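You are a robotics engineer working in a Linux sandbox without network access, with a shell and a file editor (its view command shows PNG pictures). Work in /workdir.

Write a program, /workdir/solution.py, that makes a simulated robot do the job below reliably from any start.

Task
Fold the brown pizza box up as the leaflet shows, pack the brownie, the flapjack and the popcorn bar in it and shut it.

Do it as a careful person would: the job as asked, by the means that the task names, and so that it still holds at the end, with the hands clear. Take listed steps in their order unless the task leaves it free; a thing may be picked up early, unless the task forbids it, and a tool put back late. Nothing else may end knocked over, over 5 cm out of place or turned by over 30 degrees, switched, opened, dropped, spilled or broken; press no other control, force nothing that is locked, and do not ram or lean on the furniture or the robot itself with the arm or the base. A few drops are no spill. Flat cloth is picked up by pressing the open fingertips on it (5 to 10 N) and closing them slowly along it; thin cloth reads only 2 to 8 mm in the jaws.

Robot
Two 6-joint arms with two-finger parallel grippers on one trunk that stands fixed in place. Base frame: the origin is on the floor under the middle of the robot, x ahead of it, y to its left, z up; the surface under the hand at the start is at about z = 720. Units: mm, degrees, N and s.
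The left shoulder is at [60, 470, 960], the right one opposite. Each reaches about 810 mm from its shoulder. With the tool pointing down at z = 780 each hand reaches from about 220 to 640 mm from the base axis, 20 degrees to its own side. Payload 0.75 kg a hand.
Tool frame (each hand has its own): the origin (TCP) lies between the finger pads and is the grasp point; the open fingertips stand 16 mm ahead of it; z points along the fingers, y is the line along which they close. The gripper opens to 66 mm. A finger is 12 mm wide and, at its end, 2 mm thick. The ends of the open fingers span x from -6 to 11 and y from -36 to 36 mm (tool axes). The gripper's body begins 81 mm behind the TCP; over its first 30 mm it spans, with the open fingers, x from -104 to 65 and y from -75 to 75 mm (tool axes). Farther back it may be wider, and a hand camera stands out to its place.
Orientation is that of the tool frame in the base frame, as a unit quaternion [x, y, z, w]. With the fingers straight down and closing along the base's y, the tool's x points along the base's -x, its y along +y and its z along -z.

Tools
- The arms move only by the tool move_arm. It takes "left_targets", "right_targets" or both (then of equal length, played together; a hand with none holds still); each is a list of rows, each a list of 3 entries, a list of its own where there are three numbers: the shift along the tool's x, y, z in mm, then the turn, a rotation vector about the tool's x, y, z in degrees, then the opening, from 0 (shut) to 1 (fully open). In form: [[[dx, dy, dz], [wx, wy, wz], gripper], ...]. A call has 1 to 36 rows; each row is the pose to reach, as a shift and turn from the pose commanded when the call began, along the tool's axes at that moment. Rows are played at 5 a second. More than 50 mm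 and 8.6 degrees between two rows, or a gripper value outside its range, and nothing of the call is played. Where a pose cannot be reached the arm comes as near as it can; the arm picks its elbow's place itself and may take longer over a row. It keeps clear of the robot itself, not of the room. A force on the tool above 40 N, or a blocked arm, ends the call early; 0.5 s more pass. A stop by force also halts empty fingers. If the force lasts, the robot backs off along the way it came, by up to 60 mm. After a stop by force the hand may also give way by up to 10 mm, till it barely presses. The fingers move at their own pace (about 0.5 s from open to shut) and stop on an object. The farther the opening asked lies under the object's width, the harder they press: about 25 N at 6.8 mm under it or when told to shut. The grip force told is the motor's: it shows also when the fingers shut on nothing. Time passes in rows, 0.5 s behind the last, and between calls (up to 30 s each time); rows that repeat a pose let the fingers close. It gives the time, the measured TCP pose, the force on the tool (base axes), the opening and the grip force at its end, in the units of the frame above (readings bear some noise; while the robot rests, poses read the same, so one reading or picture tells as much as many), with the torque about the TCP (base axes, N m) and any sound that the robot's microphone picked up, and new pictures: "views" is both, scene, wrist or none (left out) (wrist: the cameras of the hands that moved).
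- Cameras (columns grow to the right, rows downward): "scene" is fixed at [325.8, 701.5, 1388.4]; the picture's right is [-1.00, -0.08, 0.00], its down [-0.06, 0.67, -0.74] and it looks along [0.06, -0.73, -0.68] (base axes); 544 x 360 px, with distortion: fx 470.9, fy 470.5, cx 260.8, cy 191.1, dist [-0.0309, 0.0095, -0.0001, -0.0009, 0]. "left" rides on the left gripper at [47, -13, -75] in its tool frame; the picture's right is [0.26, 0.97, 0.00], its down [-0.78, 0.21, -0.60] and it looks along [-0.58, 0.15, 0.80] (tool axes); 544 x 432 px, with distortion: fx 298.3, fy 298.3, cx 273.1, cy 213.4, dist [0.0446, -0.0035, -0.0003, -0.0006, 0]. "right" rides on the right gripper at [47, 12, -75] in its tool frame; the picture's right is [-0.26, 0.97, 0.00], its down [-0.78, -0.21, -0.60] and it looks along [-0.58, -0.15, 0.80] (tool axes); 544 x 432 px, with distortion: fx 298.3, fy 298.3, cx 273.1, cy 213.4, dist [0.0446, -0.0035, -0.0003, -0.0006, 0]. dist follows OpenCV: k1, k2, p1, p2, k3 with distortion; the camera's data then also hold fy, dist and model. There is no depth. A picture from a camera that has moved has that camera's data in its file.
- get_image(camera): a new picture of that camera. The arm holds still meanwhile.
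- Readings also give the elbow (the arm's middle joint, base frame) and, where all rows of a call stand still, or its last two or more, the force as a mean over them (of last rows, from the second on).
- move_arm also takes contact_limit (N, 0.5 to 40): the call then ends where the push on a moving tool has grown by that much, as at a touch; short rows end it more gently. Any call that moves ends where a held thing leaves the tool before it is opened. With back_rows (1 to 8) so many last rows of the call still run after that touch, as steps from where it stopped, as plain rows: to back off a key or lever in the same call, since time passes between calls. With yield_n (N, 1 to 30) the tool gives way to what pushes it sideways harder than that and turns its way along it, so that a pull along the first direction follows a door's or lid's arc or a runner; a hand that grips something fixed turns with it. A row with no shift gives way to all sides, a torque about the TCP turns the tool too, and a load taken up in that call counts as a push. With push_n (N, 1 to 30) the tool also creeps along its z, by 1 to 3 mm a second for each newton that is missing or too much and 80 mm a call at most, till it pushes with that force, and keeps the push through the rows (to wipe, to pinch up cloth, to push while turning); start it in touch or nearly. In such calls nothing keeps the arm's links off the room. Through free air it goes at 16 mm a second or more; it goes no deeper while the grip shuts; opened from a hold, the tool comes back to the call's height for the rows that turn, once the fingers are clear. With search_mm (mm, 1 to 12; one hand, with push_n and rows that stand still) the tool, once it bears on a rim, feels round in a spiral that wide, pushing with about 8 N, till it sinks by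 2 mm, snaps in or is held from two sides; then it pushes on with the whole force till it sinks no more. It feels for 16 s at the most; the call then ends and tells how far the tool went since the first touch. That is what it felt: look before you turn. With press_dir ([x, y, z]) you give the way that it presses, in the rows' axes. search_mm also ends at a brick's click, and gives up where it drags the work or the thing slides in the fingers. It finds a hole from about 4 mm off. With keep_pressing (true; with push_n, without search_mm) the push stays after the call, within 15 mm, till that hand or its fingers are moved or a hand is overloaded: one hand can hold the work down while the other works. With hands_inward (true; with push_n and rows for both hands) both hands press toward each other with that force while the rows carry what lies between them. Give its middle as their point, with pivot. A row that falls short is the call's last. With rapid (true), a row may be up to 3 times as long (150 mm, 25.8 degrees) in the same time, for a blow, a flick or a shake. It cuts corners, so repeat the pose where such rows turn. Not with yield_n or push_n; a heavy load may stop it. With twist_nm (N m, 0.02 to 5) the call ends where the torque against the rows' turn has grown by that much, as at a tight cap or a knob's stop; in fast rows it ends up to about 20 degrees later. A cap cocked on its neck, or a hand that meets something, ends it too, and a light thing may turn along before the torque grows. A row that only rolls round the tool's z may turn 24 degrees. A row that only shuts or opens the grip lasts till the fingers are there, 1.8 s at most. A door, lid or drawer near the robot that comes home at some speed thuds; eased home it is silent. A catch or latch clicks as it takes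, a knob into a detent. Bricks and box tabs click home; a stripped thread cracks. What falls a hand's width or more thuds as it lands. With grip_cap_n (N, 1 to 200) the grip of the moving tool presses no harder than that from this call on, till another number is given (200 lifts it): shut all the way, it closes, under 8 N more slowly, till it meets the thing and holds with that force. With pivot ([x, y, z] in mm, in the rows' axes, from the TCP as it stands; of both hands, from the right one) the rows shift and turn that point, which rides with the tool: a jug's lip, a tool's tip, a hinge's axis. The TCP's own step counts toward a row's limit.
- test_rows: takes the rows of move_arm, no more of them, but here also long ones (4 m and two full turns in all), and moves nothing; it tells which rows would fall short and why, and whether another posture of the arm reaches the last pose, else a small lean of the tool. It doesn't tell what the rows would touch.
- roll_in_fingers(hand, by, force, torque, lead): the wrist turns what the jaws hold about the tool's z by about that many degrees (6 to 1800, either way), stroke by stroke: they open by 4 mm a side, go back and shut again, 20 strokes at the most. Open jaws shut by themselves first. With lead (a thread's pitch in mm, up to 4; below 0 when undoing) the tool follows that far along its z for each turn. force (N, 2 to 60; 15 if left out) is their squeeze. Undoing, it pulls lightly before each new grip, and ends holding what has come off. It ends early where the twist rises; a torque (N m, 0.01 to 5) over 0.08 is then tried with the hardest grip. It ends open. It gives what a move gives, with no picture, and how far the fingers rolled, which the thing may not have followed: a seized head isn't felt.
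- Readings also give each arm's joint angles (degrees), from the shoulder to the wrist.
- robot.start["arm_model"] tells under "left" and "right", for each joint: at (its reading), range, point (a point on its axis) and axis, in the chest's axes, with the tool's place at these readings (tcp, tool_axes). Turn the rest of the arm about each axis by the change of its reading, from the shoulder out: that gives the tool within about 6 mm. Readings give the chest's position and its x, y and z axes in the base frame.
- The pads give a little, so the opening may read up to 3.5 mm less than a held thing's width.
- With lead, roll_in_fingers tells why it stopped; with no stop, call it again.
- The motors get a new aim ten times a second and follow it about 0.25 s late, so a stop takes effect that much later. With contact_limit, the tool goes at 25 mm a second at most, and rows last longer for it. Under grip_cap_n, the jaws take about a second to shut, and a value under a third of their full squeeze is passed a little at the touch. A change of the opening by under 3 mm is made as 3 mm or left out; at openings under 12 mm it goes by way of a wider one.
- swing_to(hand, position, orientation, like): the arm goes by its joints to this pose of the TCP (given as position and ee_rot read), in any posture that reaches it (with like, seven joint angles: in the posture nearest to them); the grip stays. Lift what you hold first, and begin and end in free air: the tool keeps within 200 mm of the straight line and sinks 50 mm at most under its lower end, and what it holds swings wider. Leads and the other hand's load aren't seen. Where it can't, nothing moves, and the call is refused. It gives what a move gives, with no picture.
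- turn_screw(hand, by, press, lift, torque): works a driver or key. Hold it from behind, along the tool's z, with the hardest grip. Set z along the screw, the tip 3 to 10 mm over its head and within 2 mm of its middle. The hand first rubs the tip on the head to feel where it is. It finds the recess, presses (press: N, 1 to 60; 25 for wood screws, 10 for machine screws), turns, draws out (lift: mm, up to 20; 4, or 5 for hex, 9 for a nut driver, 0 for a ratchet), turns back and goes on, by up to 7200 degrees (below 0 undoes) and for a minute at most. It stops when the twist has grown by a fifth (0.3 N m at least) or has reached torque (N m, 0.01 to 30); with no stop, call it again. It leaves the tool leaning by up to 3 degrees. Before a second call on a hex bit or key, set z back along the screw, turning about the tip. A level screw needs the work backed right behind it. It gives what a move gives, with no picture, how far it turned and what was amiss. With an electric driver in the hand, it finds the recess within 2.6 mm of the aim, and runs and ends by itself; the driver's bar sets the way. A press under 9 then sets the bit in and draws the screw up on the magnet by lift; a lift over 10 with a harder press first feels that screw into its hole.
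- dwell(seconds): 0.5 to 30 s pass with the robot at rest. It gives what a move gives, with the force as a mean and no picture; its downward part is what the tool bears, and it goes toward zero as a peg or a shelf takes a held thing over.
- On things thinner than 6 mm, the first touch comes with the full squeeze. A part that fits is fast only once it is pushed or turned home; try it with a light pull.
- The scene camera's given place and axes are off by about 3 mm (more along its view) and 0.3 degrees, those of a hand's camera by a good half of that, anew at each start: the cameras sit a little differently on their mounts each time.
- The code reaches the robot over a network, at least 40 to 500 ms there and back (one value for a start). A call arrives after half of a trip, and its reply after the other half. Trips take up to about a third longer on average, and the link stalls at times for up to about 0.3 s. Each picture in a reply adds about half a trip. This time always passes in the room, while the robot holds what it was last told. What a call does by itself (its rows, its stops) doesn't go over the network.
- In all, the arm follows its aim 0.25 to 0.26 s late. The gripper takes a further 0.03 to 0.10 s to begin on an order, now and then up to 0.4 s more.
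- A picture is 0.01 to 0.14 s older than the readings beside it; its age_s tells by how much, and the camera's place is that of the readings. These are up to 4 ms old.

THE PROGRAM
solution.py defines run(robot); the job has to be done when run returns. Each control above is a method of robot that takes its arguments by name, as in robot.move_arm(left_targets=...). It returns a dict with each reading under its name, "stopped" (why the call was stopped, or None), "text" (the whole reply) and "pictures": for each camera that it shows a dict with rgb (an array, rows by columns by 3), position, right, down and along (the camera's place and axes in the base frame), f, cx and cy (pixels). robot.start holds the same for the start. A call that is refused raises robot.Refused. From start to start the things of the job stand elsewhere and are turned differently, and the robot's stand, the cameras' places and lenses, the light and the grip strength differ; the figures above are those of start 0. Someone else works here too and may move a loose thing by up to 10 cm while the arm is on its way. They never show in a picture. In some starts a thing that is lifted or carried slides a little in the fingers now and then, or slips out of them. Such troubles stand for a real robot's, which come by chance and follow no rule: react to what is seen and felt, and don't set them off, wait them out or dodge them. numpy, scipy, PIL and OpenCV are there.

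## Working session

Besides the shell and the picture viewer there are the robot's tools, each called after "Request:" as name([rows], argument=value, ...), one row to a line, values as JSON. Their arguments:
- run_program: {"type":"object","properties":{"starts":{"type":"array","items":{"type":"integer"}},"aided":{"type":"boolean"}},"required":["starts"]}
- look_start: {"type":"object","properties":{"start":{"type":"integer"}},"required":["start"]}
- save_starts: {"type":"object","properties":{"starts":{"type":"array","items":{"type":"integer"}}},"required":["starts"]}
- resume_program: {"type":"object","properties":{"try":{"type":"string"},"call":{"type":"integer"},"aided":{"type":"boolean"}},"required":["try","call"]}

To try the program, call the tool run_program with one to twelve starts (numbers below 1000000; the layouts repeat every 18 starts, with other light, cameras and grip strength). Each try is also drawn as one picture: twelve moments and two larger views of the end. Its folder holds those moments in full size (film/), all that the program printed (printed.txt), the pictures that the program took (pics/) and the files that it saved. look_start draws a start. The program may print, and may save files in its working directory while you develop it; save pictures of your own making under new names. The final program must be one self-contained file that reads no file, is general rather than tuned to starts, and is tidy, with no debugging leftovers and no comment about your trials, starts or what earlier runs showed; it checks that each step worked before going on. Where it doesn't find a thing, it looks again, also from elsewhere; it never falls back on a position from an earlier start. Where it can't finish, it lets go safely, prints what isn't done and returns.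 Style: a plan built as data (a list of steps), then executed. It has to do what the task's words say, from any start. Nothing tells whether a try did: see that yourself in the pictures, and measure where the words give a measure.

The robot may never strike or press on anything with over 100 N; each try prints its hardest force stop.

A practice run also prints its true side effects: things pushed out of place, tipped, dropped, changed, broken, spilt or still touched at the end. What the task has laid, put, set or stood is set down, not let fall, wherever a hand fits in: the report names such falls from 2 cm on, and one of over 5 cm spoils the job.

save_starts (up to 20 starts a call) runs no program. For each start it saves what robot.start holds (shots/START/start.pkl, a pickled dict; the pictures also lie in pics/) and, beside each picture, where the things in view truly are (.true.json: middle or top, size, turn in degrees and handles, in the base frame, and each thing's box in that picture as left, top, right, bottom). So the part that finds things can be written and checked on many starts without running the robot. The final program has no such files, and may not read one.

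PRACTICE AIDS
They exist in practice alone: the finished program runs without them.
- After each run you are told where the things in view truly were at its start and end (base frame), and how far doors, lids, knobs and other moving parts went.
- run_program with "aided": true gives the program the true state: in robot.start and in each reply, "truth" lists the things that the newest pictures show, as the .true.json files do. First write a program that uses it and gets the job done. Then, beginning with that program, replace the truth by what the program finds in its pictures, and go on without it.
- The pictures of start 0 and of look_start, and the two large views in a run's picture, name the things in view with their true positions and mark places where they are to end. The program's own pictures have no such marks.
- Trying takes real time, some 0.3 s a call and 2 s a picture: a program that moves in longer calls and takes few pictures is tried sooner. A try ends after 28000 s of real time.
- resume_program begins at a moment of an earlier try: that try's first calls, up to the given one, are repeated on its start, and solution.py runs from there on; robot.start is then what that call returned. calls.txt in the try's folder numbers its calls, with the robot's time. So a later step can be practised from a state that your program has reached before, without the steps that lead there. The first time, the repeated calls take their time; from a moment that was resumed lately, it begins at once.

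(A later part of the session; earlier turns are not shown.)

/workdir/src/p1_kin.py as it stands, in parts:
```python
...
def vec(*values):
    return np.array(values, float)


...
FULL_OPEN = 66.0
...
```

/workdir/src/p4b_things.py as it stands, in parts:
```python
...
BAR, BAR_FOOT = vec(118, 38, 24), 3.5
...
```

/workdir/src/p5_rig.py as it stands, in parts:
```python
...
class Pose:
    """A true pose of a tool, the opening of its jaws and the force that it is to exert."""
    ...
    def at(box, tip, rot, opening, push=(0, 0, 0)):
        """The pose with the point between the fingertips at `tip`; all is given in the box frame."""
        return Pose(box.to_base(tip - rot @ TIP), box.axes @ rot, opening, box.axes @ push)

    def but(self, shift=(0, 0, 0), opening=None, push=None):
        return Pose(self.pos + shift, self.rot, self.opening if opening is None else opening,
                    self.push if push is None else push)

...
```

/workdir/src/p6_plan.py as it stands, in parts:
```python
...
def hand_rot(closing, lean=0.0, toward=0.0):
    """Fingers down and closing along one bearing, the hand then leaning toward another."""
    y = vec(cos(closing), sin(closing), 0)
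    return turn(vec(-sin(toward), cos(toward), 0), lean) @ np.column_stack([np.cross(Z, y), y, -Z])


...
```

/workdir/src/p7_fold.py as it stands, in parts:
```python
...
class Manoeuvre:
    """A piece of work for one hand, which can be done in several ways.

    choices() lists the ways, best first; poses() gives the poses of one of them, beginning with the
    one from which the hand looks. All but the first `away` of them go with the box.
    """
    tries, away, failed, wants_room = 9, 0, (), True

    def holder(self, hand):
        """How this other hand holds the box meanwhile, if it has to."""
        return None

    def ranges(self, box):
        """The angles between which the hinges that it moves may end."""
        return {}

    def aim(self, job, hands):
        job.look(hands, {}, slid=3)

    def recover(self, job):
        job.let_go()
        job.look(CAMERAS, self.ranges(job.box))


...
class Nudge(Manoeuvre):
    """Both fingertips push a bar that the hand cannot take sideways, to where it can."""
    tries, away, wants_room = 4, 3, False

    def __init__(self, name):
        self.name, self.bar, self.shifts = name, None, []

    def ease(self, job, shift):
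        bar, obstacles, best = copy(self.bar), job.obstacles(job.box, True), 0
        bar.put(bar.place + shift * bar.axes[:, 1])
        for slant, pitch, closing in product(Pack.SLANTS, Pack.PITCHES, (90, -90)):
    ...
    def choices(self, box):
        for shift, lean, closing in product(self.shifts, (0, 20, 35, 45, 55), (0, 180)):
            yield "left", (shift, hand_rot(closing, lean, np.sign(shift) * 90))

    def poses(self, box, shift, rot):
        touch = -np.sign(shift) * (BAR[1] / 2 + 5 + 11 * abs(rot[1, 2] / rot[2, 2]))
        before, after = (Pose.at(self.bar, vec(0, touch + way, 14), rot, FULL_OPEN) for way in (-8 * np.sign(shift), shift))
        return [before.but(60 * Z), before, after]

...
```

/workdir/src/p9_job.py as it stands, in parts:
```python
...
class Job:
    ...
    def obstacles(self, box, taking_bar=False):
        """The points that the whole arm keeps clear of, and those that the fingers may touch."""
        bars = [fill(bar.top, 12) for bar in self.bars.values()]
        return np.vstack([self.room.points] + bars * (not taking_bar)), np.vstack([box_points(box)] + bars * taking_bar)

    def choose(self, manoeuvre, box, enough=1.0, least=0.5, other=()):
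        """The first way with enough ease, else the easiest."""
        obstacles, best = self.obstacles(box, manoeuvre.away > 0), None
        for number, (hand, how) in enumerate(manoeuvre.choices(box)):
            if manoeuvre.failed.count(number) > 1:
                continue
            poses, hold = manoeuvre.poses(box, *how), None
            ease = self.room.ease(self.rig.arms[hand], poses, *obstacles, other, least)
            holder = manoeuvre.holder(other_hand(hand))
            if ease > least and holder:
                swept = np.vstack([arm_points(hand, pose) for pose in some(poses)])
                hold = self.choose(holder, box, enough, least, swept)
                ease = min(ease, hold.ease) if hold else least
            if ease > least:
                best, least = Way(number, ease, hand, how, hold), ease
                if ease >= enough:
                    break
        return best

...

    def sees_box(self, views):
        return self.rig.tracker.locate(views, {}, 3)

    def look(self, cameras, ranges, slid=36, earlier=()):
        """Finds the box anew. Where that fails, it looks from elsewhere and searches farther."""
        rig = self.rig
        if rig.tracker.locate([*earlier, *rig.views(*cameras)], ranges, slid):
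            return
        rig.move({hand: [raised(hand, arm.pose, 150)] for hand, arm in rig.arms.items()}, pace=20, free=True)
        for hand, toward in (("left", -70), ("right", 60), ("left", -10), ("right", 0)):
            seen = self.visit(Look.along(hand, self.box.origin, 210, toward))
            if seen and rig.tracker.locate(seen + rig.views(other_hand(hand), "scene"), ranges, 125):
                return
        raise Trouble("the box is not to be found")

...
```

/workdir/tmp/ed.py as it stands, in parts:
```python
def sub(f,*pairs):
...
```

```bash
cd /workdir && cat src/p1_kin.py src/p5_rig.py src/p6_plan.py
```

```text
"""Folds the pizza box, packs the three bars and shuts the lid.

Lengths are in mm, forces in N; angles are in degrees, joint angles in radians.
"""
import re
from collections import namedtuple
from contextlib import suppress
from copy import copy
from functools import partial
from itertools import compress, islice, product

import cv2
import numpy as np
from scipy.linalg import block_diag
from scipy.spatial import ConvexHull, cKDTree
from scipy.spatial.transform import Rotation

TABLE_Z = 720.0
HANDS = ("left", "right")
CAMERAS = (*HANDS, "scene")


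# ---------------------------------------------------------------- geometry

def vec(*values):
    return np.array(values, float)


def unit(v):
    return v / np.maximum(np.linalg.norm(v, axis=-1, keepdims=True), 1e-9)


def sin(angle):
    return np.sin(np.radians(angle))


def cos(angle):
    return np.cos(np.radians(angle))


def bearing(v):
    return np.degrees(np.arctan2(v[1], v[0]))


def spin(rotvec):
    """Rotation matrix of a rotation vector in radians."""
    return cv2.Rodrigues(np.asarray(rotvec, float))[0]


def turn(axis, angle):
    return spin(np.radians(angle) * np.asarray(axis, float))


def rotvec(matrix):
    return Rotation.from_matrix(matrix).as_rotvec()


X, Y, Z = np.eye(3)


# -------------------------------------------------------------- kinematics

SHOULDER = {"left": vec(60, 470, 960), "right": vec(60, -470, 960)}
UPPER_ARM, FOREARM, HAND_LENGTH = vec(59.55, 0, 300), 300.0, 199.75
JOINT_SIGNS = {"left": vec(-1, 1, 1, -1, 1, -1), "right": np.ones(6)}
JOINT_LOW = np.radians([-170, -98, 24, -170, 8, -171])
JOINT_HIGH = np.radians([170, 68, 168, 170, 122, 171])
FULL_OPEN = 66.0


def chain(hand, q):
    """Tool position and rotation, and a point and an axis for each joint."""
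    waist = spin(Z * q[0])
    fore = waist @ spin(Y * (q[1] + q[2]))
    rolled = fore @ spin(Z * q[3])
    rot = rolled @ spin(Y * q[4]) @ spin(Z * q[5])
    shoulder = SHOULDER[hand]
    elbow = shoulder + waist @ spin(Y * q[1]) @ UPPER_ARM
    wrist = elbow + FOREARM * fore[:, 2]
    points = np.array([shoulder, shoulder, elbow, wrist, wrist, wrist])
    axes = np.array([Z, waist[:, 1], waist[:, 1], fore[:, 2], rolled[:, 1], rot[:, 2]])
    return wrist + HAND_LENGTH * rot[:, 2], rot, points, axes


def forward(hand, q):
    return chain(hand, q)[:2]


def jacobian(hand, q, point=(0, 0, 0)):
    pos, rot, points, axes = chain(hand, q)
    return np.vstack([np.cross(axes, pos + rot @ point - points).T, axes.T])


def inverse(hand, pos, rot):
    """Joint angles, with the elbow up, for one pose or many; a pose beyond reach gives a stretched arm."""
    x, y, z = (pos - HAND_LENGTH * rot[..., 2] - SHOULDER[hand]).T
    upper, crank = np.linalg.norm(UPPER_ARM), np.arctan2(UPPER_ARM[0], UPPER_ARM[2])
    bend = np.arccos(np.clip((x * x + y * y + z * z - upper ** 2 - FOREARM ** 2) / (2 * upper * FOREARM), -1, 1))
    waist = np.arctan2(y, x)
    pitch = np.arctan2(np.hypot(x, y), z) + bend - np.arctan2(FOREARM * np.sin(bend), upper + FOREARM * np.cos(bend))
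    ahead, left, up = np.moveaxis(rot, (-2, -1), (0, 1))
    ahead, left = np.cos(waist) * ahead + np.sin(waist) * left, np.cos(waist) * left - np.sin(waist) * ahead
    under, along = np.cos(pitch) * ahead - np.sin(pitch) * up, np.sin(pitch) * ahead + np.cos(pitch) * up
    return vec(waist, pitch - bend - crank, bend + crank, np.arctan2(left[2], under[2]),
               np.arccos(np.clip(along[2], -1, 1)), np.arctan2(along[1], -along[0])).T


def within_limits(q):
    return bool(np.all(q >= JOINT_LOW) and np.all(q <= JOINT_HIGH))


def read_joints(reply, hand):
    """The joint readings, sharpened with the finer reading of the tool's pose."""
    q = np.radians(np.delete(reply[hand + "_joint angles"], 2)) * JOINT_SIGNS[hand]
    pos, rot = forward(hand, q)
    read_rot = Rotation.from_quat(reply[hand + "_ee_rot"]).as_matrix()
    noise = np.repeat([0.1, 7e-4], 3)
    error = np.r_[reply[hand + "_position"] - pos, rotvec(read_rot @ rot.T)] / noise
    jac = jacobian(hand, q) / noise[:, None]
    return q + np.linalg.solve(jac.T @ jac + np.eye(6) / 6e-4 ** 2, jac.T @ error)


# ---------------------------------------------------------- moving the arms

JOINT_FRICTION = np.radians([0.22, 0.65, 0.45, 0.15, 0.15, 0.35])
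JOINT_STIFFNESS = vec(85, 360, 290, 85, 50, 10.4) * 1000
FRICTION_TORQUE = vec(0.6, 2.0, 2.8, 0, 0, 0) * 1000
MOST_ROWS, MOST_READ_FORCE = 36, 30.0


class Trouble(Exception):
    """A move or a step did not go as planned."""


class Pose:
    """A true pose of a tool, the opening of its jaws and the force that it is to exert."""

    def __init__(self, pos, rot, opening, push=(0, 0, 0)):
        self.pos, self.rot, self.opening, self.push = pos, rot, opening, np.asarray(push, float)

    @staticmethod
    def at(box, tip, rot, opening, push=(0, 0, 0)):
        """The pose with the point between the fingertips at `tip`; all is given in the box frame."""
        return Pose(box.to_base(tip - rot @ TIP), box.axes @ rot, opening, box.axes @ push)

    def but(self, shift=(0, 0, 0), opening=None, push=None):
        return Pose(self.pos + shift, self.rot, self.opening if opening is None else opening,
                    self.push if push is None else push)

    def toward(self, other, share):
        return Pose(self.pos + share * (other.pos - self.pos), self.rot @ spin(share * rotvec(self.rot.T @ other.rot)),
                    self.opening + share * (other.opening - self.opening), self.push + share * (other.push - self.push))

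    def rows_to(self, other, pace):
        angle = np.degrees(np.linalg.norm(rotvec(self.rot.T @ other.rot)))
        return int(max(np.linalg.norm(other.pos - self.pos) / pace, angle / min(2 + pace / 4, 6.5),
                       np.linalg.norm(other.push - self.push) / 5)) + 1


class Arm:
    """Turns true poses into commands, allowing for reading errors, friction and the joints' softness."""

    def __init__(self, hand, tracker, reply):
        self.hand, self.tracker, self.most_force = hand, tracker, MOST_READ_FORCE
        self.droop = np.radians([0, 1.0, 0, 0, 0.2, 0])
        self.restart(reply, FULL_OPEN)

    def measured(self, reply):
        true = self.tracker.true_joints(self.hand, read_joints(reply, self.hand))
        return Pose(*forward(self.hand, true), reply[self.hand + "_grip_width"])

    def restart(self, reply, opening):
        self.joints, self.sense = read_joints(reply, self.hand), np.zeros(6)
        self.command = forward(self.hand, self.joints)
        self.pose = self.measured(reply).but(opening=opening)

    def stopped(self, reply):
        if "force" in str(reply["stopped"]):
            self.most_force = max(self.most_force - 2, 22)
        self.restart(reply, self.pose.opening)

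    def readings_for(self, pose):
        return inverse(self.hand, pose.pos, pose.rot) - self.tracker.true_joints(self.hand, 0)

    def reaches(self, pose):
        return within_limits(self.readings_for(pose))

    def leeway(self, poses):
        """Degrees to the nearest limit of a joint along these poses."""
        pos, rot = np.array([pose.pos for pose in poses]), np.array([pose.rot for pose in poses])
        q = inverse(self.hand, pos.reshape(-1, 3), rot.reshape(-1, 3, 3)).reshape(*pos.shape[:-1], 6)
        q = np.unwrap(q - self.tracker.true_joints(self.hand, 0), axis=0)
        return np.degrees(np.minimum(q - JOINT_LOW, JOINT_HIGH - q).min((0, -1)))

    def swing(self, start, goal):
        """The way to the goal along which all joints turn evenly."""
        a, b = (inverse(self.hand, pose.pos, pose.rot) for pose in (start, goal))
        shares = np.linspace(0, 1, int(np.degrees(abs(b - a).max()) / 12) + 2)[1:]
        return [Pose(*forward(self.hand, a + share * (b - a)), goal.opening) for share in shares]

    def rows(self, poses):
        start, axes = self.command
        rows = []
        for self.pose in poses:
            joints = self.readings_for(self.pose)
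            self.sense = np.clip(self.sense + (joints - self.joints) / np.radians(0.15), -1, 1)
            self.joints = joints
            levers, push = jacobian(self.hand, joints, TIP)[:3].T, self.pose.push
            drag = np.linalg.pinv(levers) @ (self.sense * FRICTION_TORQUE)
            while np.linalg.norm(push + drag) > self.most_force and np.linalg.norm(push) > 10:
                push = 0.95 * push
            give = levers @ push / JOINT_STIFFNESS
            pos, rot = self.command = forward(self.hand, joints - self.droop + self.sense * JOINT_FRICTION + give)
            rows.append([((pos - start) @ axes).tolist(), np.degrees(rotvec(axes.T @ rot)).tolist(),
                         float(np.clip(self.pose.opening / FULL_OPEN, 0, 1))])
        return rows

    def learn(self, reply):
        """Called at rest in free air: what the joints still lack is asked for from now on."""
        self.droop += 0.8 * (read_joints(reply, self.hand) - self.joints)


class Rig:
    """Both arms and the cameras."""

    def __init__(self, robot):
        self.robot, self.reply, self.clicks, self.bars = robot, robot.start, 0, {}
        self.tracker = Tracker({hand: measure_mount(View(hand, robot.start)) for hand in HANDS})
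        self.arms = {hand: Arm(hand, self.tracker, robot.start) for hand in HANDS}

    def measured(self, hand):
        return self.arms[hand].measured(self.reply)

    def move(self, paths, pace=30.0, hold=0, free=False, carrying=False, checked=True, **options):
        """Plays a list of poses for each hand; the k-th poses of both are reached together."""
        poses = {hand: [self.arms[hand].pose] for hand in paths}
        for k in range(max(map(len, paths.values()))):
            legs = {hand: (poses[hand][-1], path[min(k, len(path) - 1)]) for hand, path in paths.items()}
            count = max(a.rows_to(b, pace) for a, b in legs.values())
            for hand, (a, b) in legs.items():
                poses[hand] += [a.toward(b, (i + 1) / count) for i in range(count)]
        poses = {hand: path[1:] + path[-1:] * hold for hand, path in poses.items()}
        for hand, path in poses.items():
            if checked and not all(map(self.arms[hand].reaches, path)):
                raise Trouble(f"the {hand} arm does not reach")
        while any(poses.values()):
            targets = {hand + "_targets": self.arms[hand].rows(path[:MOST_ROWS]) for hand, path in poses.items()}
            try:
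                self.reply = self.robot.move_arm(**targets, **options)
            except self.robot.Refused as refusal:
                self.reply = {**self.reply, "stopped": str(refusal), "text": ""}
            self.clicks += self.reply["text"].count("click")
            stop = self.reply["stopped"] or ""
            if stop or "short" in self.reply["text"]:
                for hand in paths:
                    self.arms[hand].stopped(self.reply)
                if carrying or "left the tool" not in stop:
                    raise Trouble(f"a move was cut short ({stop})")
            row = re.search(r"row (\d+)", stop)
            poses = {hand: path[int(row[1]) if row else MOST_ROWS:] for hand, path in poses.items()}
        if free:
            for hand in paths:
                if not self.arms[hand].pose.push.any():
                    self.arms[hand].learn(self.reply)

    def swing(self, hand, pos, rot):
        """Rows count from the last command, so this gives the arm one that is known exactly."""
        try:
            self.reply = self.robot.swing_to(hand=hand, position=pos.tolist(),
                                             orientation=Rotation.from_matrix(rot).as_quat().tolist())
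        except self.robot.Refused as refusal:
            raise Trouble(f"the {hand} arm cannot swing there") from refusal
        self.arms[hand].restart(self.reply, FULL_OPEN)
        self.arms[hand].command = pos, rot

    def views(self, *cameras, screens=()):
        """These cameras' pictures, from the last reply if it has them."""
        replies = [self.reply if name in self.reply.get("pictures", {}) else self.robot.get_image(camera=name)
                   for name in cameras]
        screens = [*screens, *(np.vstack([bar.top, bar.top - BAR * Z]) for bar in self.bars.values())]
        return [self.tracker.prepare(View(name, {**self.reply, **reply}), screens)
                for name, reply in zip(cameras, replies)]


# ------------------------------------------------- keeping clear of things

def fill(corners, step):
    """Points spread over a flat convex polygon and along its rim."""
    rim = np.vstack([np.linspace(a, b, int(np.linalg.norm(b - a) / step) + 1, endpoint=False)
                     for a, b in zip(corners, np.roll(corners, -1, 0))])
    middle = rim.mean(0)
    rings = int(np.linalg.norm(rim - middle, axis=1).min() / (1.5 * step))
    return np.vstack([rim] + [middle + (k + 0.5) / (rings + 0.5) * (rim[::2] - middle) for k in range(rings)])


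def wires(shape, step=20.0):
    """Points along the lines that join a shape's corners."""
    return np.vstack([np.linspace(a, b, int(np.linalg.norm(b - a) / step) + 2)
                      for i, a in enumerate(shape) for b in shape[:i] if np.isclose(a, b).sum() == 2] + [shape])


PANEL_POINTS = [fill(panel.corners, 15) for panel in PANELS]
BODY_BLOCKS = np.array([(shape.min(0), shape.max(0)) for shape in hand_shapes(0)[2:]])
BODY_POINTS = np.unique(np.vstack([wires(shape) for shape in hand_shapes(0)[2:]]), axis=0)
FINGER_FACES = np.unique(ConvexHull(finger_shape(1, 0)).equations.round(4), axis=0)
PLATFORM = fill(np.array([(x, y, 833) for x, y in ((130, -560), (186, -560), (186, 560), (130, 560))]), 18)


def box_points(box):
    return np.vstack([points @ rot.T + shift for points, rot, shift in zip(PANEL_POINTS, box.rots, box.shifts)])


def arm_points(hand, pose):
    _, _, joints, axes = chain(hand, inverse(hand, pose.pos, pose.rot))
    around = 40 * np.array([axes[1], np.cross(axes[1], axes[3])])
    forearm = np.linspace(joints[2], joints[3], 8)[:, None] + np.vstack([around, -around])
    local = np.vstack([BODY_POINTS, *hand_shapes(pose.opening)[:2]])
    return np.vstack([pose.pos + local @ pose.rot.T, *forearm])


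def clearance(hand, pose, points, fingers=True):
    """The distance, up to 60 mm, between the points and the arm in this pose."""
    local = (points - pose.pos) @ pose.rot
    local = local[(abs(local - (-23, 0, -100)) < (150, 136, 176)).all(1)]
    outside = np.maximum(np.maximum(BODY_BLOCKS[:, :1] - local, local - BODY_BLOCKS[:, 1:]), 0)
    gap = np.sqrt((outside ** 2).sum(2).min(initial=3600))
    if fingers:
        local[:, 1] = abs(local[:, 1]) - pose.opening / 2
        gap = (local @ FINGER_FACES[:, :3].T + FINGER_FACES[:, 3]).max(1).min(initial=gap)
    elbow, wrist = chain(hand, inverse(hand, pose.pos, pose.rot))[2][2:4]
    high = points[points[:, 2] > wrist[2] - 100] - wrist
    along = np.clip(high @ (elbow - wrist) / FOREARM ** 2, 0, 1)
    return (np.linalg.norm(high - along[:, None] * (elbow - wrist), axis=1) - 45).min(initial=gap)


def some(poses):
    return poses[:2] + poses[:1:-max(len(poses) // 7, 1)][::-1]


class Room:
    """What stands around the box: points to keep the arms from, and the table that it takes up."""

    def __init__(self, surfaces, blank):
        """The table is trusted only a little beyond where the blank lay on it."""
        self.points, self.last_y = np.vstack([PLATFORM, *surfaces]), box_points(blank)[:, 1].min() - 10
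        self.least_x = np.clip(335, blank.origin[0] - 90, blank.origin[0] - 20)
        fence = np.linspace((0, self.last_y - 110, 0), (900, self.last_y - 110, 0), 90)
        self.taken = cKDTree(np.vstack([fence, *surfaces])[:, :2])

    def gaps(self, box, places):
        """How far the box would lie from other things in each of these places."""
        outline = np.vstack([box.corners(panel.name) for panel in PANELS])
        outline = fill(box.to_box(outline[ConvexHull(outline[:, :2]).vertices]), 20)
        points = np.array([(outline @ turn(Z, yaw).T)[:, :2] + (x, y) for x, y, yaw in places])
        return self.taken.query(points, distance_upper_bound=30)[0].min(1)

    def ease(self, arm, poses, solid, card, other=(), least=-np.inf):
        """How freely the arm takes these poses; from 1 on it has all the room that it should have."""
        ease = arm.leeway(poses) / 6
        for pose in some(poses):
            if ease <= least:
                break
            ease = min(ease, clearance(arm.hand, pose, solid) / 10, (pose.pos[1] - self.last_y) / 10,
                       clearance(arm.hand, pose, card, fingers=False) / 6,
                       ((BODY_POINTS @ pose.rot[2]).min() + pose.pos[2] - TABLE_Z) / 10,
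                       clearance(arm.hand, pose, other) / 30 if len(other) else ease)
        return ease


def raised(hand, pose, height):
    """The pose lifted to at least this height, and drawn in if that takes it beyond reach."""
    pose = pose.but(Z * max(TABLE_Z + height - pose.pos[2], 0), push=(0, 0, 0))
    while inverse(hand, pose.pos, pose.rot)[2] < JOINT_LOW[2] + np.radians(5):
        pose = pose.but(5 * unit(SHOULDER[hand] - pose.pos) * (1, 1, 0))
    return pose


def route(arm, goal, points):
    """A way through free air to the goal, or None."""
    ends = np.array([arm.pose.pos, goal.pos])
    needed = np.array([clearance(arm.hand, pose, points) for pose in (arm.pose, goal)]) - 4
    for height in (0, 120, 180, 250, 330):
        start, end = raised(arm.hand, arm.pose, height), raised(arm.hand, goal, height)
        for stops in ([start, end], [start, parked(arm.hand), end]):
            way = [start] + [pose for a, b in zip(stops, stops[1:]) for pose in arm.swing(a, b)] + [goal]
            poses = (a.toward(b, share) for a, b in zip([arm.pose] + way, way)
                     for share in np.linspace(0, 1, a.rows_to(b, 25) + 1)[1:])
            if all(arm.reaches(pose) and clearance(arm.hand, pose, points)
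                   > min(25, *(needed + 0.2 * np.maximum(np.linalg.norm(ends - pose.pos, axis=1) - 60, 0)))
                   for pose in poses):
                return way
    return None


def hand_rot(closing, lean=0.0, toward=0.0):
    """Fingers down and closing along one bearing, the hand then leaning toward another."""
    y = vec(cos(closing), sin(closing), 0)
    return turn(vec(-sin(toward), cos(toward), 0), lean) @ np.column_stack([np.cross(Z, y), y, -Z])


def parked(hand):
    if hand == "left":
        return Pose(vec(310, 300, 960), hand_rot(15), FULL_OPEN)
    return Pose(vec(330, -480, 1000), hand_rot(165), FULL_OPEN)
```

```bash
cd /workdir && export OMP_NUM_THREADS=1 && python3 - <<'E'
exec(open('tmp/ed.py').read())
sub('src/p1_kin.py',("[170, 68, 168","[170, 69.7, 168"))
sub('src/p7_fold.py',
("    tries, away, failed, wants_room = 9, 0, (), True","    tries, away, failed, wants_room, least_ease = 9, 0, (), True, 0.5"),
("    tries, away, wants_room = 4, 3, False","    tries, away, wants_room, least_ease = 4, 3, False, 0.05"),
(("        for shift, lean, closing in product(self.shifts","        return [before.but(60 * Z), before, after]"),
'''        return (("left", how) for how in product(self.shifts, (0, 20, 35, 42, 46, 50, 55), (0, 180)))

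    def poses(self, box, shift, lean, closing):
        sign = np.sign(shift)
        before, after = (Pose.at(self.bar, vec(0, way - sign * (BAR[1] / 2 + 5 + 0.2 * angle), 16),
                                 hand_rot(closing, angle, sign * 90), FULL_OPEN)
                         for way, angle in ((-3 * sign, lean), (shift, 0.7 * lean)))
'''))
sub('src/p9_job.py',
("enough=1.0, least=0.5, other=()):","enough=1.0, least=0.0, other=()):"),
("        obstacles, best = self.obstacles(box, manoeuvre.away > 0), None\n","        obstacles, best, least = self.obstacles(box, manoeuvre.away > 0), None, max(least, manoeuvre.least_ease)\n"),
(("    def sees_box","    def look("),""))
E
cat dev/loc.py; time python3 dev/loc.py 16 13 15
```

```text
# local run: loc.py STARTS [from [to]] [-v] [-p]   (states are cached per step in /tmp/st)
import sys; ARG=sys.argv[1:]
exec(open('/workdir/dev/sim.py').read())
V='-v' in ARG; PIC='-p' in ARG; ARG=[a for a in ARG if a[0]!='-']; os.makedirs('/tmp/st',exist_ok=True); np.set_printoptions(precision=0)
ABB=lambda n:''.join(w[0] for w in n.split()).upper() if ' ' in n else n
def ANG(b,ref=None): return ' '.join(f"{ABB(p.name)}={b[p.name]:.0f}" for p in PANELS[1:] if abs(b[p.name]-(ref[p.name] if ref else 0))>1.5)
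exec(open('/workdir/dev/oracle.py').read())
def one(st):
    PLAN=build_plan(); s=Sim(st); out=[]; ims=[]; a,b=int(ARG[1]) if len(ARG)>1 else 0,int(ARG[2]) if len(ARG)>2 else len(PLAN); s.last_y=box_points(s.box())[:,1].min()-10
    if a: s.load(pickle.load(open(f'/tmp/st/{st}_{a}','rb')))
    job=Job(s); job.sim=s; oracle_survey(job); mv=s.move_arm; ref=[s.box()]
    def move(**k):
        r=mv(**k)
        if V: print(f"   t{r['time']:.0f}",*[f"{h[0]}{len(k[h+'_targets'])} e{(job.rig.arms[h].measured(r).pos-job.rig.arms[h].pose.pos)@job.box.axes} F{r[h+'_wrist_force']@job.box.axes} g{r[h+'_grip_width']:.0f}/{r[h+'_gripper_force']:.0f}" for h in HANDS if h+'_targets' in k],s.box().state[:3],ANG(s.box(),ref[0]),r['stopped'] or '',r['text'][5:],*([{h:job.rig.arms[h].pose.pos for h in HANDS if h+'_targets' in k}.popitem()[1],{k:round(f) for k,f in s.hits.items() if f>25}] if 'POS' in os.environ else []))
        if PIC: ims.append(s.draw(*eval(os.environ.get('EYE','()'))))
        return r
    def each(i,T):
        if (ANG(s.box(),ref[0]) or "ALL" in os.environ) and i%int(os.environ['EACH'])==0:
            print(f'      [{len(ims)}]',i,ANG(s.box(),ref[0]),*[f"F{s.force(h)@job.box.axes} g{s.d.qpos[8*HANDS.index(h)+6]*2000:.0f}" for h in T],s.box().state[:3])
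            if PIC: ims.append(s.draw(*eval(os.environ.get('EYE','()'))))
    if 'EACH' in os.environ: s.each=each
    if 'TRIES' in os.environ:
        for _,m in PLAN: m[-1].tries=int(os.environ['TRIES'])
    s.move_arm=move; att=job.attempt
    def attempt(m):
        ref[0]=s.box(); s.hits={}; s.peak[:]=0; n=len(out)
        try: return att(m)
        except Trouble as e: out.append(f'!{e}'); raise (KeyError() if 'no room' in str(e) or sum(o[0]=='!' for o in out[-3:])==3 else e)
        finally:
            bad=[f'{k[0]}/{k[1]}:{f:.0f}' for k,f in s.hits.items() if f>.3 and not(('finger' in k[0] and k[1][:4] not in('left','righ')) or k[0]=='table' and 'finger' in k[1])]; s.hits={}
            if len(out)==n: out.append((f'drag{s.box().state[:3]}' if isinstance(m,Drag) else ANG(s.box(),ref[0]) or (f'P{s.box().to_box(s.bars()[BARN.index(m.name)][0])}' if isinstance(m,Pack) else '-'))+(' HIT'+str(bad) if bad else ''))
            if V: print(out[-1])
    job.attempt=attempt; t0=time.time(); ok=True
    for i in range(a,b):
        try: job.carry_out(PLAN[i][1])
        except (Trouble,KeyError) as e: ok=False
        if not ok: out.append(f'FAILED {i}'); break
        pickle.dump(s.save(),open(f'/tmp/st/{st}_{i+1}','wb'))
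    if PIC: mont(eval('ims['+os.environ.get('SEL','-12:')+']'),'/workdir/tmp/a.png',4,1,list(map(str,range(20))))
    return f"{st}: {s.v['t']:.0f}s ({time.time()-t0:.0f}) "+', '.join(out)
if 1:
    import multiprocessing as mp; sts=eval(ARG[0]); sts=[sts] if isinstance(sts,int) else list(sts); one.__module__='__main__'
    for r in (mp.Pool(2).imap(one,sts) if len(sts)>1 else map(one,sts)): print(r,flush=True)
16: 1377s (10) -, P[ -2. -44.  15.], -, -, -, back=91 lid=91
real	0m10.824s
user	0m10.586s
sys	0m0.076s
```

```bash
cd /workdir && cat dev/mk.py dev/aided.py dev/hook.py; cat tmp/o.sh tmp/l.sh tmp/v.py; sed -n 315,352p src/p7_fold.py
```

```text
# mk.py aided FROM TO [RUN CALL]  : builds solution.py
import sys,glob,pickle,os
A=sys.argv[1:]; src=''.join(open(f).read() for f in sorted(glob.glob('/workdir/src/p*.py'))); res=None; extra=''
if len(A)>3:
    exec(open('/workdir/tmp/base.py').read()); L=[l for l in loadall(rundir(A[3])+'/states.pkl') if l['call']<=int(A[4])][-1]; res=pickle.dumps(L); print('resume at call',L['call'],L['tag'])
    extra='def measure_mount(v): pass\n'
src+=f'\nRESUME={res!r}\nSTEPS=({A[1]},{A[2]})\n'+extra+''.join(open(f'/workdir/dev/{n}.py').read() for n in('hook',A[0],'tail'))
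src+='\n'+os.environ.get('X','')+'\n'
open('/workdir/solution.py','w').write(src); compile(src,'s','exec')

# ---- development logging (the truth is only written down)
def DUMP(f,**d):
    with open(f,'ab') as f: pickle.dump(d,f)
def OUT(*a):
    LOG('==',*a)
    with open('out.txt','a') as f: print(*a,file=f)
REC=[]; T0=time.time(); LIMIT=75*60; WATCHES={}; BY={}
_View=View.__init__
def view_init(s,name,reply):
    if name in reply.get('pictures',{}): _View(s,name,reply); s.n=reply['pictures'][name].get('n',0); s.base=REC[0].last_full
View.__init__=view_init
_locate=Tracker.locate
def locate_logged(tr,views,ranges,slid,guesses=()):
    rec=REC[0]; pri=tr.state.copy(),tr.spread.copy(); t=time.process_time(); ok=_locate(tr,views,ranges,slid,guesses); f,n=tr.support(views).sum(1)
    LOG('     ',rec.looks,EST(tr),f'sup {f/(n+1e-9):.2f}/{n:.0f} {time.process_time()-t:.1f}s')
    if not ok: OUT(f'LOST@{rec.looks}/{slid}')
    DUMP('looks.pkl',views=[(v.name,v.n,v.base) for v in views],ranges=ranges,slid=slid,prior=pri,post=(tr.state.copy(),tr.spread.copy()),ang=dict(rec.ang),box=rec.box,mounts=tr.mounts,tag=Rec.tag,ok=ok,bars={n:b.place for n,b in rec.rig.bars.items()}); rec.looks+=1
    return ok
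Tracker.locate=locate_logged
_blocate=Bar.locate
def blocate(b,view,reach,sure=.7):
    p=b.place; ok=_blocate(b,view,reach,sure); (LOG if ok else OUT)('bar',view.n,reach,ok,p,b.place-p,'%.2f'%b.sureness(view,b.place)); return ok
Bar.locate=blocate
_find=Pattern.find
def pfind(s,*a):
    r=_find(s,*a)
    if s in(TRAY,LEAFLET): LOG('tray' if s is TRAY else 'leaflet',r[0][0],'%.2f'%r[0][1])
    return r
Pattern.find=pfind
_attempt=Job.attempt
def attempt_logged(job,m):
    r=job.rig.robot; n=r.n; before=dict(r.ang); old=job.box; tr=job.rig.tracker; t=time.process_time()
    if time.time()-T0>LIMIT: raise KeyError('time')
    DUMP('states.pkl',call=r.last_full,tag=Rec.tag,track=(tr.state,tr.spread,tr.mounts),arms={h:(a.droop,a.sense,a.command,a.joints,a.most_force,vars(a.pose)) for h,a in job.rig.arms.items()},room=vars(job.room),bars={k:(b.place,b.likeness.keywords['colour']) for k,b in job.bars.items()},ang=r.ang)
    try: _attempt(job,m)
    except Trouble as e:
        OUT(n,'!',e)
        if 'no room' in str(e) and m.tries<7: raise KeyError('no room')
        raise
    B=job.box; ch=[p.name for p in PANELS[1:] if abs(r.ang.get(p.name,0)-before.get(p.name,0))>2.5 or abs(B[p.name]-old[p.name])>6]
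    OUT(n,type(m).__name__,*[B.state[:3].round()]*hasattr(m,'stops'),' '.join(f'{ABB(k)}={B[k]:.0f}'+(f'/{r.ang[k]:.0f}' if k in r.ang and abs(r.ang[k]-B[k])>2.5 else '') for k in ch),*[B.to_box(m.bar.origin)[:2].round()] if isinstance(m,Pack) else [])
Job.attempt=attempt_logged
def run(robot):
    cv2.setNumThreads(1); rec=Rec(robot); REC.append(rec); rec.looks=0; job=Job(rec); rec.rig=job.rig; Rec.tag='survey'; plan=build_plan()
    if RESUME:
        d=pickle.loads(RESUME); tr=job.rig.tracker; tr.state,tr.spread,tr.mounts=d['track']; rec.ang={**d['ang'],**rec.ang}; job.room=Room.__new__(Room); vars(job.room).update(d['room'])
        for h,a in job.rig.arms.items(): a.droop,a.sense,a.command,a.joints,a.most_force,p=d['arms'][h]; a.pose=Pose(**p)
        job.bars.update({k:Bar(*b,[]) for k,b in d['bars'].items()}); job.look(CAMERAS,{})
    else: job.survey()
    for i in range(*STEPS):
        globals()['WATCH']=WATCHES.get(i)
        Rec.tag=f's{i}'; OUT(f'STEP {i} t{job.rig.reply["time"]:.0f}')
        try: job.carry_out(plan[i][1])
        except Trouble as e: OUT('FAILED',i,e); print('FAILED',i); job.let_go(); break
    OUT(f'END t{job.rig.reply["time"]:.0f} cpu{time.process_time():.0f}')

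# ---- development recorder
import pickle, time, traceback
np.set_printoptions(precision=1, suppress=True, linewidth=200)
def LOG(*a):
    with open('log.txt','a') as f: print(*a,file=f)
SH={'front wall':'front','wall top':'top','inner wall':'inner','back wall':'back','lid':'lid','lid flap':'flap','right side':'near side','right front ear':'near front ear','right back ear':'near back ear','right lid wing':'near wing','left side':'far side','left front ear':'far front ear','left back ear':'far back ear','left lid wing':'far wing'}
def ABB(n): return ''.join(w[0] for w in n.split()).upper() if ' ' in n else n
class Rec:
    tag=''; watch=None
    def __init__(s,robot):
        s.r=robot; s.start=robot.start; s.Refused=robot.Refused; s.n=0; s.rig=None; s.ang={}; s.box=None; s.things={}; s.last_full=0; s.note('start',robot.start,{})
    def note(s,name,r,k):
        o=''
        for p in r.get('pictures',{}).values(): p['n']=s.n
        if 'left_position' in r: s.last_full=s.n
        for t in r.get('pictures') and r.get('truth') or []: s.things[t['name']]=t
        if r.get('pictures') and r.get('truth'):
            T={t['name'][16:]:t for t in r['truth'] if t['name'].startswith('brown p')}
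            if '' in T: o=f"TRUE {T['']['centre']} {T['']['yaw']%360} t{T['']['tilt']} "; s.box=vec(*T['']['centre'][:2],T['']['yaw']%360)
            for n,t in T.items():
                if n in SH: s.ang[SH[n]]=t['now']
            o+=' '.join(f"{ABB(SH[n])}={t['now']:.0f}" for n,t in T.items() if n in SH and abs(t['now'])>.6)
        e=''; want={}
        for h in HANDS:
            if h+'_targets' in k and s.rig:
                a=s.rig.arms[h]; B=s.rig.tracker.box.axes; want[h]=(a.command,a.joints,a.sense,a.droop.copy(),a.pose.push)
                m=a.measured(r); tz=vec(*[min((m.pos+m.rot@vec(x,sg*m.opening/2,z))[2]-720 for x,z in((-1.6,16.3),(8,16.9))) for sg in(-1,1)])
                if tz.max()<8: e+=f"z{tz} "
                e+=f"{h[0]}{len(k[h+'_targets'])}: e{(a.measured(r).pos-a.pose.pos)@B} F{(vec(*r[h+'_wrist_force'])@B).round()} T{(vec(*r[h+'_torque'])@m.rot)[0]:.2f} g{r[h+'_grip_width']}/{r[h+'_gripper_force']} "
        extra=[l for l in r.get('text','').split('\n') if l and not l.startswith(('left_','right_','chest','time','left joints','right joints','taken','stops so'))]
        LOG(s.n,f"t{r.get('time',0):.0f}",Rec.tag,name[:3],e,o,('!! '+str(extra)[:200]) if r.get('stopped') or extra else '')
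        d=dict(r,tag=Rec.tag,n=s.n,want=want,pictures={c:dict(p,rgb=None) for c,p in r.get('pictures',{}).items()},track=s.rig.tracker.state.copy() if s.rig else None)
        with open('log.pkl','ab') as f: pickle.dump(d,f)
        for c,p in r.get('pictures',{}).items(): cv2.imwrite(f'{c}_{s.n:03d}_{Rec.tag.replace(" ","")}.jpg',p['rgb'][...,::-1],[1,98,cv2.IMWRITE_JPEG_SAMPLING_FACTOR,cv2.IMWRITE_JPEG_SAMPLING_FACTOR_444])
    def __getattr__(s,name):
        def call(**k):
            if name=='move_arm' and Rec.watch: k['views']=Rec.watch
            r=getattr(s.r,name)(**k); s.n+=1; s.note(name,r,k); return r
        return call
def EST(tr): b=tr.box; return f"EST {b.state[:3]} "+' '.join(f"{ABB(p.name)}={b[p.name]:.0f}" for p in PANELS[1:] if abs(b[p.name])>.6)
_reaches=Arm.reaches
def reaches_logged(self,pose):
    ok=_reaches(self,pose)
    if not ok: Arm.last_miss=(Rec.tag,self.hand,np.degrees(self.readings_for(pose)))
    return ok
Arm.reaches=reaches_logged

_move=Rig.move; WATCH=None
def move_watched(self,paths,**k):
    global MOST_ROWS
    if WATCH and not k.get('free') and (max(map(len,paths.values()))>4 or Rec.tag=='s6' and 'left' in paths): MOST_ROWS,Rec.watch=WATCH
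    try: return _move(self,paths,**k)
    finally: MOST_ROWS,Rec.watch=36,None
Rig.move=move_watched
# compact out.txt:  o.sh RUN
for d in $(ls -dv runs/$1*); do echo; echo -n "== ${d#runs/} $(date -r $d/log.txt +%H:%M) "; cat $d/out.txt | sed 's/Crease//; s/\. */ /g; s/\[ */[/g; s/a move was cut short (stopped in//; s/(the readings.*//; s/; the commanded.*//; s/the force on the tool passed its limit//; s/^[0-9]* \([^!]\)/\1/; s/^ *//; s/ *$//; s/^\(Side\|Ear\) //' | tr '\n' '|' | sed 's/|*STEP \([0-9]*\) t[0-9]*|/ #\1 /g; s/  */ /g'; done; echo
# compact log: l.sh RUN FROMCALL TOCALL [drop-regex]
awk -v a=$2 -v b=$3 '$1+0>=a && $1+0<=b && $4!="get" && $4!="swi"' runs/$1/log.txt | sed -E "s/(${4:-zzz})=[-0-9]* ?//g; s/TRUE \[[^]]*\] [0-9.]* //; s/ s[0-9]+ mov / /; s/ t[0-9]+ / /; s/'stops so far[^']*',? ?//; s/!! \[\]//; s/the force on the tool.*/FORCE/; s/\. / /g; s/\.\]/]/g; s/\[ +/[/g; s/ T-?[0-9.]+//; s/ t0 / /; s/ +/ /g" | cut -c1-170
import sys,glob,re; sys.path.insert(0,'tmp')
from mont import *
d=sorted(glob.glob('runs/'+sys.argv[1]+'*'))[-1]
f=[x for pat in sys.argv[2].split(',') for x in sorted(glob.glob(d+'/'+pat+'*.jpg'))]
cols=int(sys.argv[3]) if len(sys.argv)>3 else 3; sc=float(sys.argv[4]) if len(sys.argv)>4 else 1
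ims=[(255*(cv2.imread(i)/255)**.75).astype('uint8') for i in f]
if len(sys.argv)>5:
    x0,y0,x1,y1=map(int,sys.argv[5].split(',')); ims=[i[y0:y1,x0:x1] for i in ims]
ims=[cv2.resize(i,None,fx=sc,fy=sc,interpolation=cv2.INTER_CUBIC if sc>1 else cv2.INTER_AREA) for i in ims]
mont(ims,'tmp/a.png',cols,1,[x.split('/')[-1][:-4] for x in f])
        for angle in np.linspace(start, self.bend + 3 * (start > 70), 15):
            along, inward = cos(angle) * out + sin(angle) * Z, cos(angle) * Z - sin(angle) * out
            edge = SIDE_U * out + vec(0, v, CARD / 2) + WALL * along - CARD / 2 * inward
            depth = np.interp(angle, (50, 90, 147), (np.clip(WALL * sin(start) - 3 - 0.1 * (angle - start), 5, 15), 15, 11))
            tip = edge - depth * (cos(max(angle, 76)) * out + sin(max(angle, 76)) * Z)
            push = np.interp(angle - start, (0, 15, 90), (0, 4, 7)) * inward - 2 * (angle < 50) * along
            poses.append(Pose.at(box, tip - finger, rot, FULL_OPEN, push - np.interp(angle, (125, 144), (0, 12)) * Z))
        before = poses[0].but(14 * box.axes @ out, push=(0, 0, 0))
        return [before.but(55 * Z), before] + poses

    def overbend(self, rig, hand, way, start):
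        """The ears resist the last degrees, so the finger's height is corrected, and the crease given time."""
        rig.move({hand: way}, pace=8, hold=1)
        for rows in (3, 8, 30):
            lack = np.clip((rig.measured(hand).pos - way[-1].pos)[2], 0, 5)
            rig.move({hand: [way[-1].but(push=rig.arms[hand].pose.push - lack * Z)]}, hold=rows)


class Ear(Sweep):
    """Shut fingers sweep an ear round until it nearly touches its side."""

    def holder(self, hand):
        return Clamp([hand], [self.side])

    def choices(self, box):
        hand = "left" if self.signs[1] < 0 else "right"
        for lean, off, closing in product((8, 20, 30), (0, 40, -40), (90, -90, 0, 180)):
            yield hand, (hand_rot(OWN_SIDE[hand] + off + closing, lean, OWN_SIDE[hand] + off),)

    def poses(self, box, rot):
        section = (block((-11, 13), (-12, 12), [-6]) - TIP) @ rot.T
        poses = []
        for angle in np.linspace(box[self.name] - 16, self.bend, 14):
            stage = box.folded({self.name: angle, self.side: min(box[self.side], Clamp.LEANING)})
            rim, face = (stage.on_panel(self.name, *self.signs * (134, EAR_V + 30), above) for above in (0, 1))
            inward = face - rim
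            tip = rim + 22 * rot[:, 2]
            tip -= inward * (max((section @ inward).max(), 4) + (tip - rim) @ inward + CARD / 2)
```

```bash
cd /workdir && export OMP_NUM_THREADS=1 && X="WATCHES={14:(8,'both')}" python3 dev/mk.py aided 0 15 && df -h /workdir | tail -1 && free -m
```

```text
/dev/vda        252G  3.9G   78G   5% /
               total        used        free      shared  buff/cache   available
Mem:            3984         334        3674          13         199        3650
Swap:              0           0           0
```

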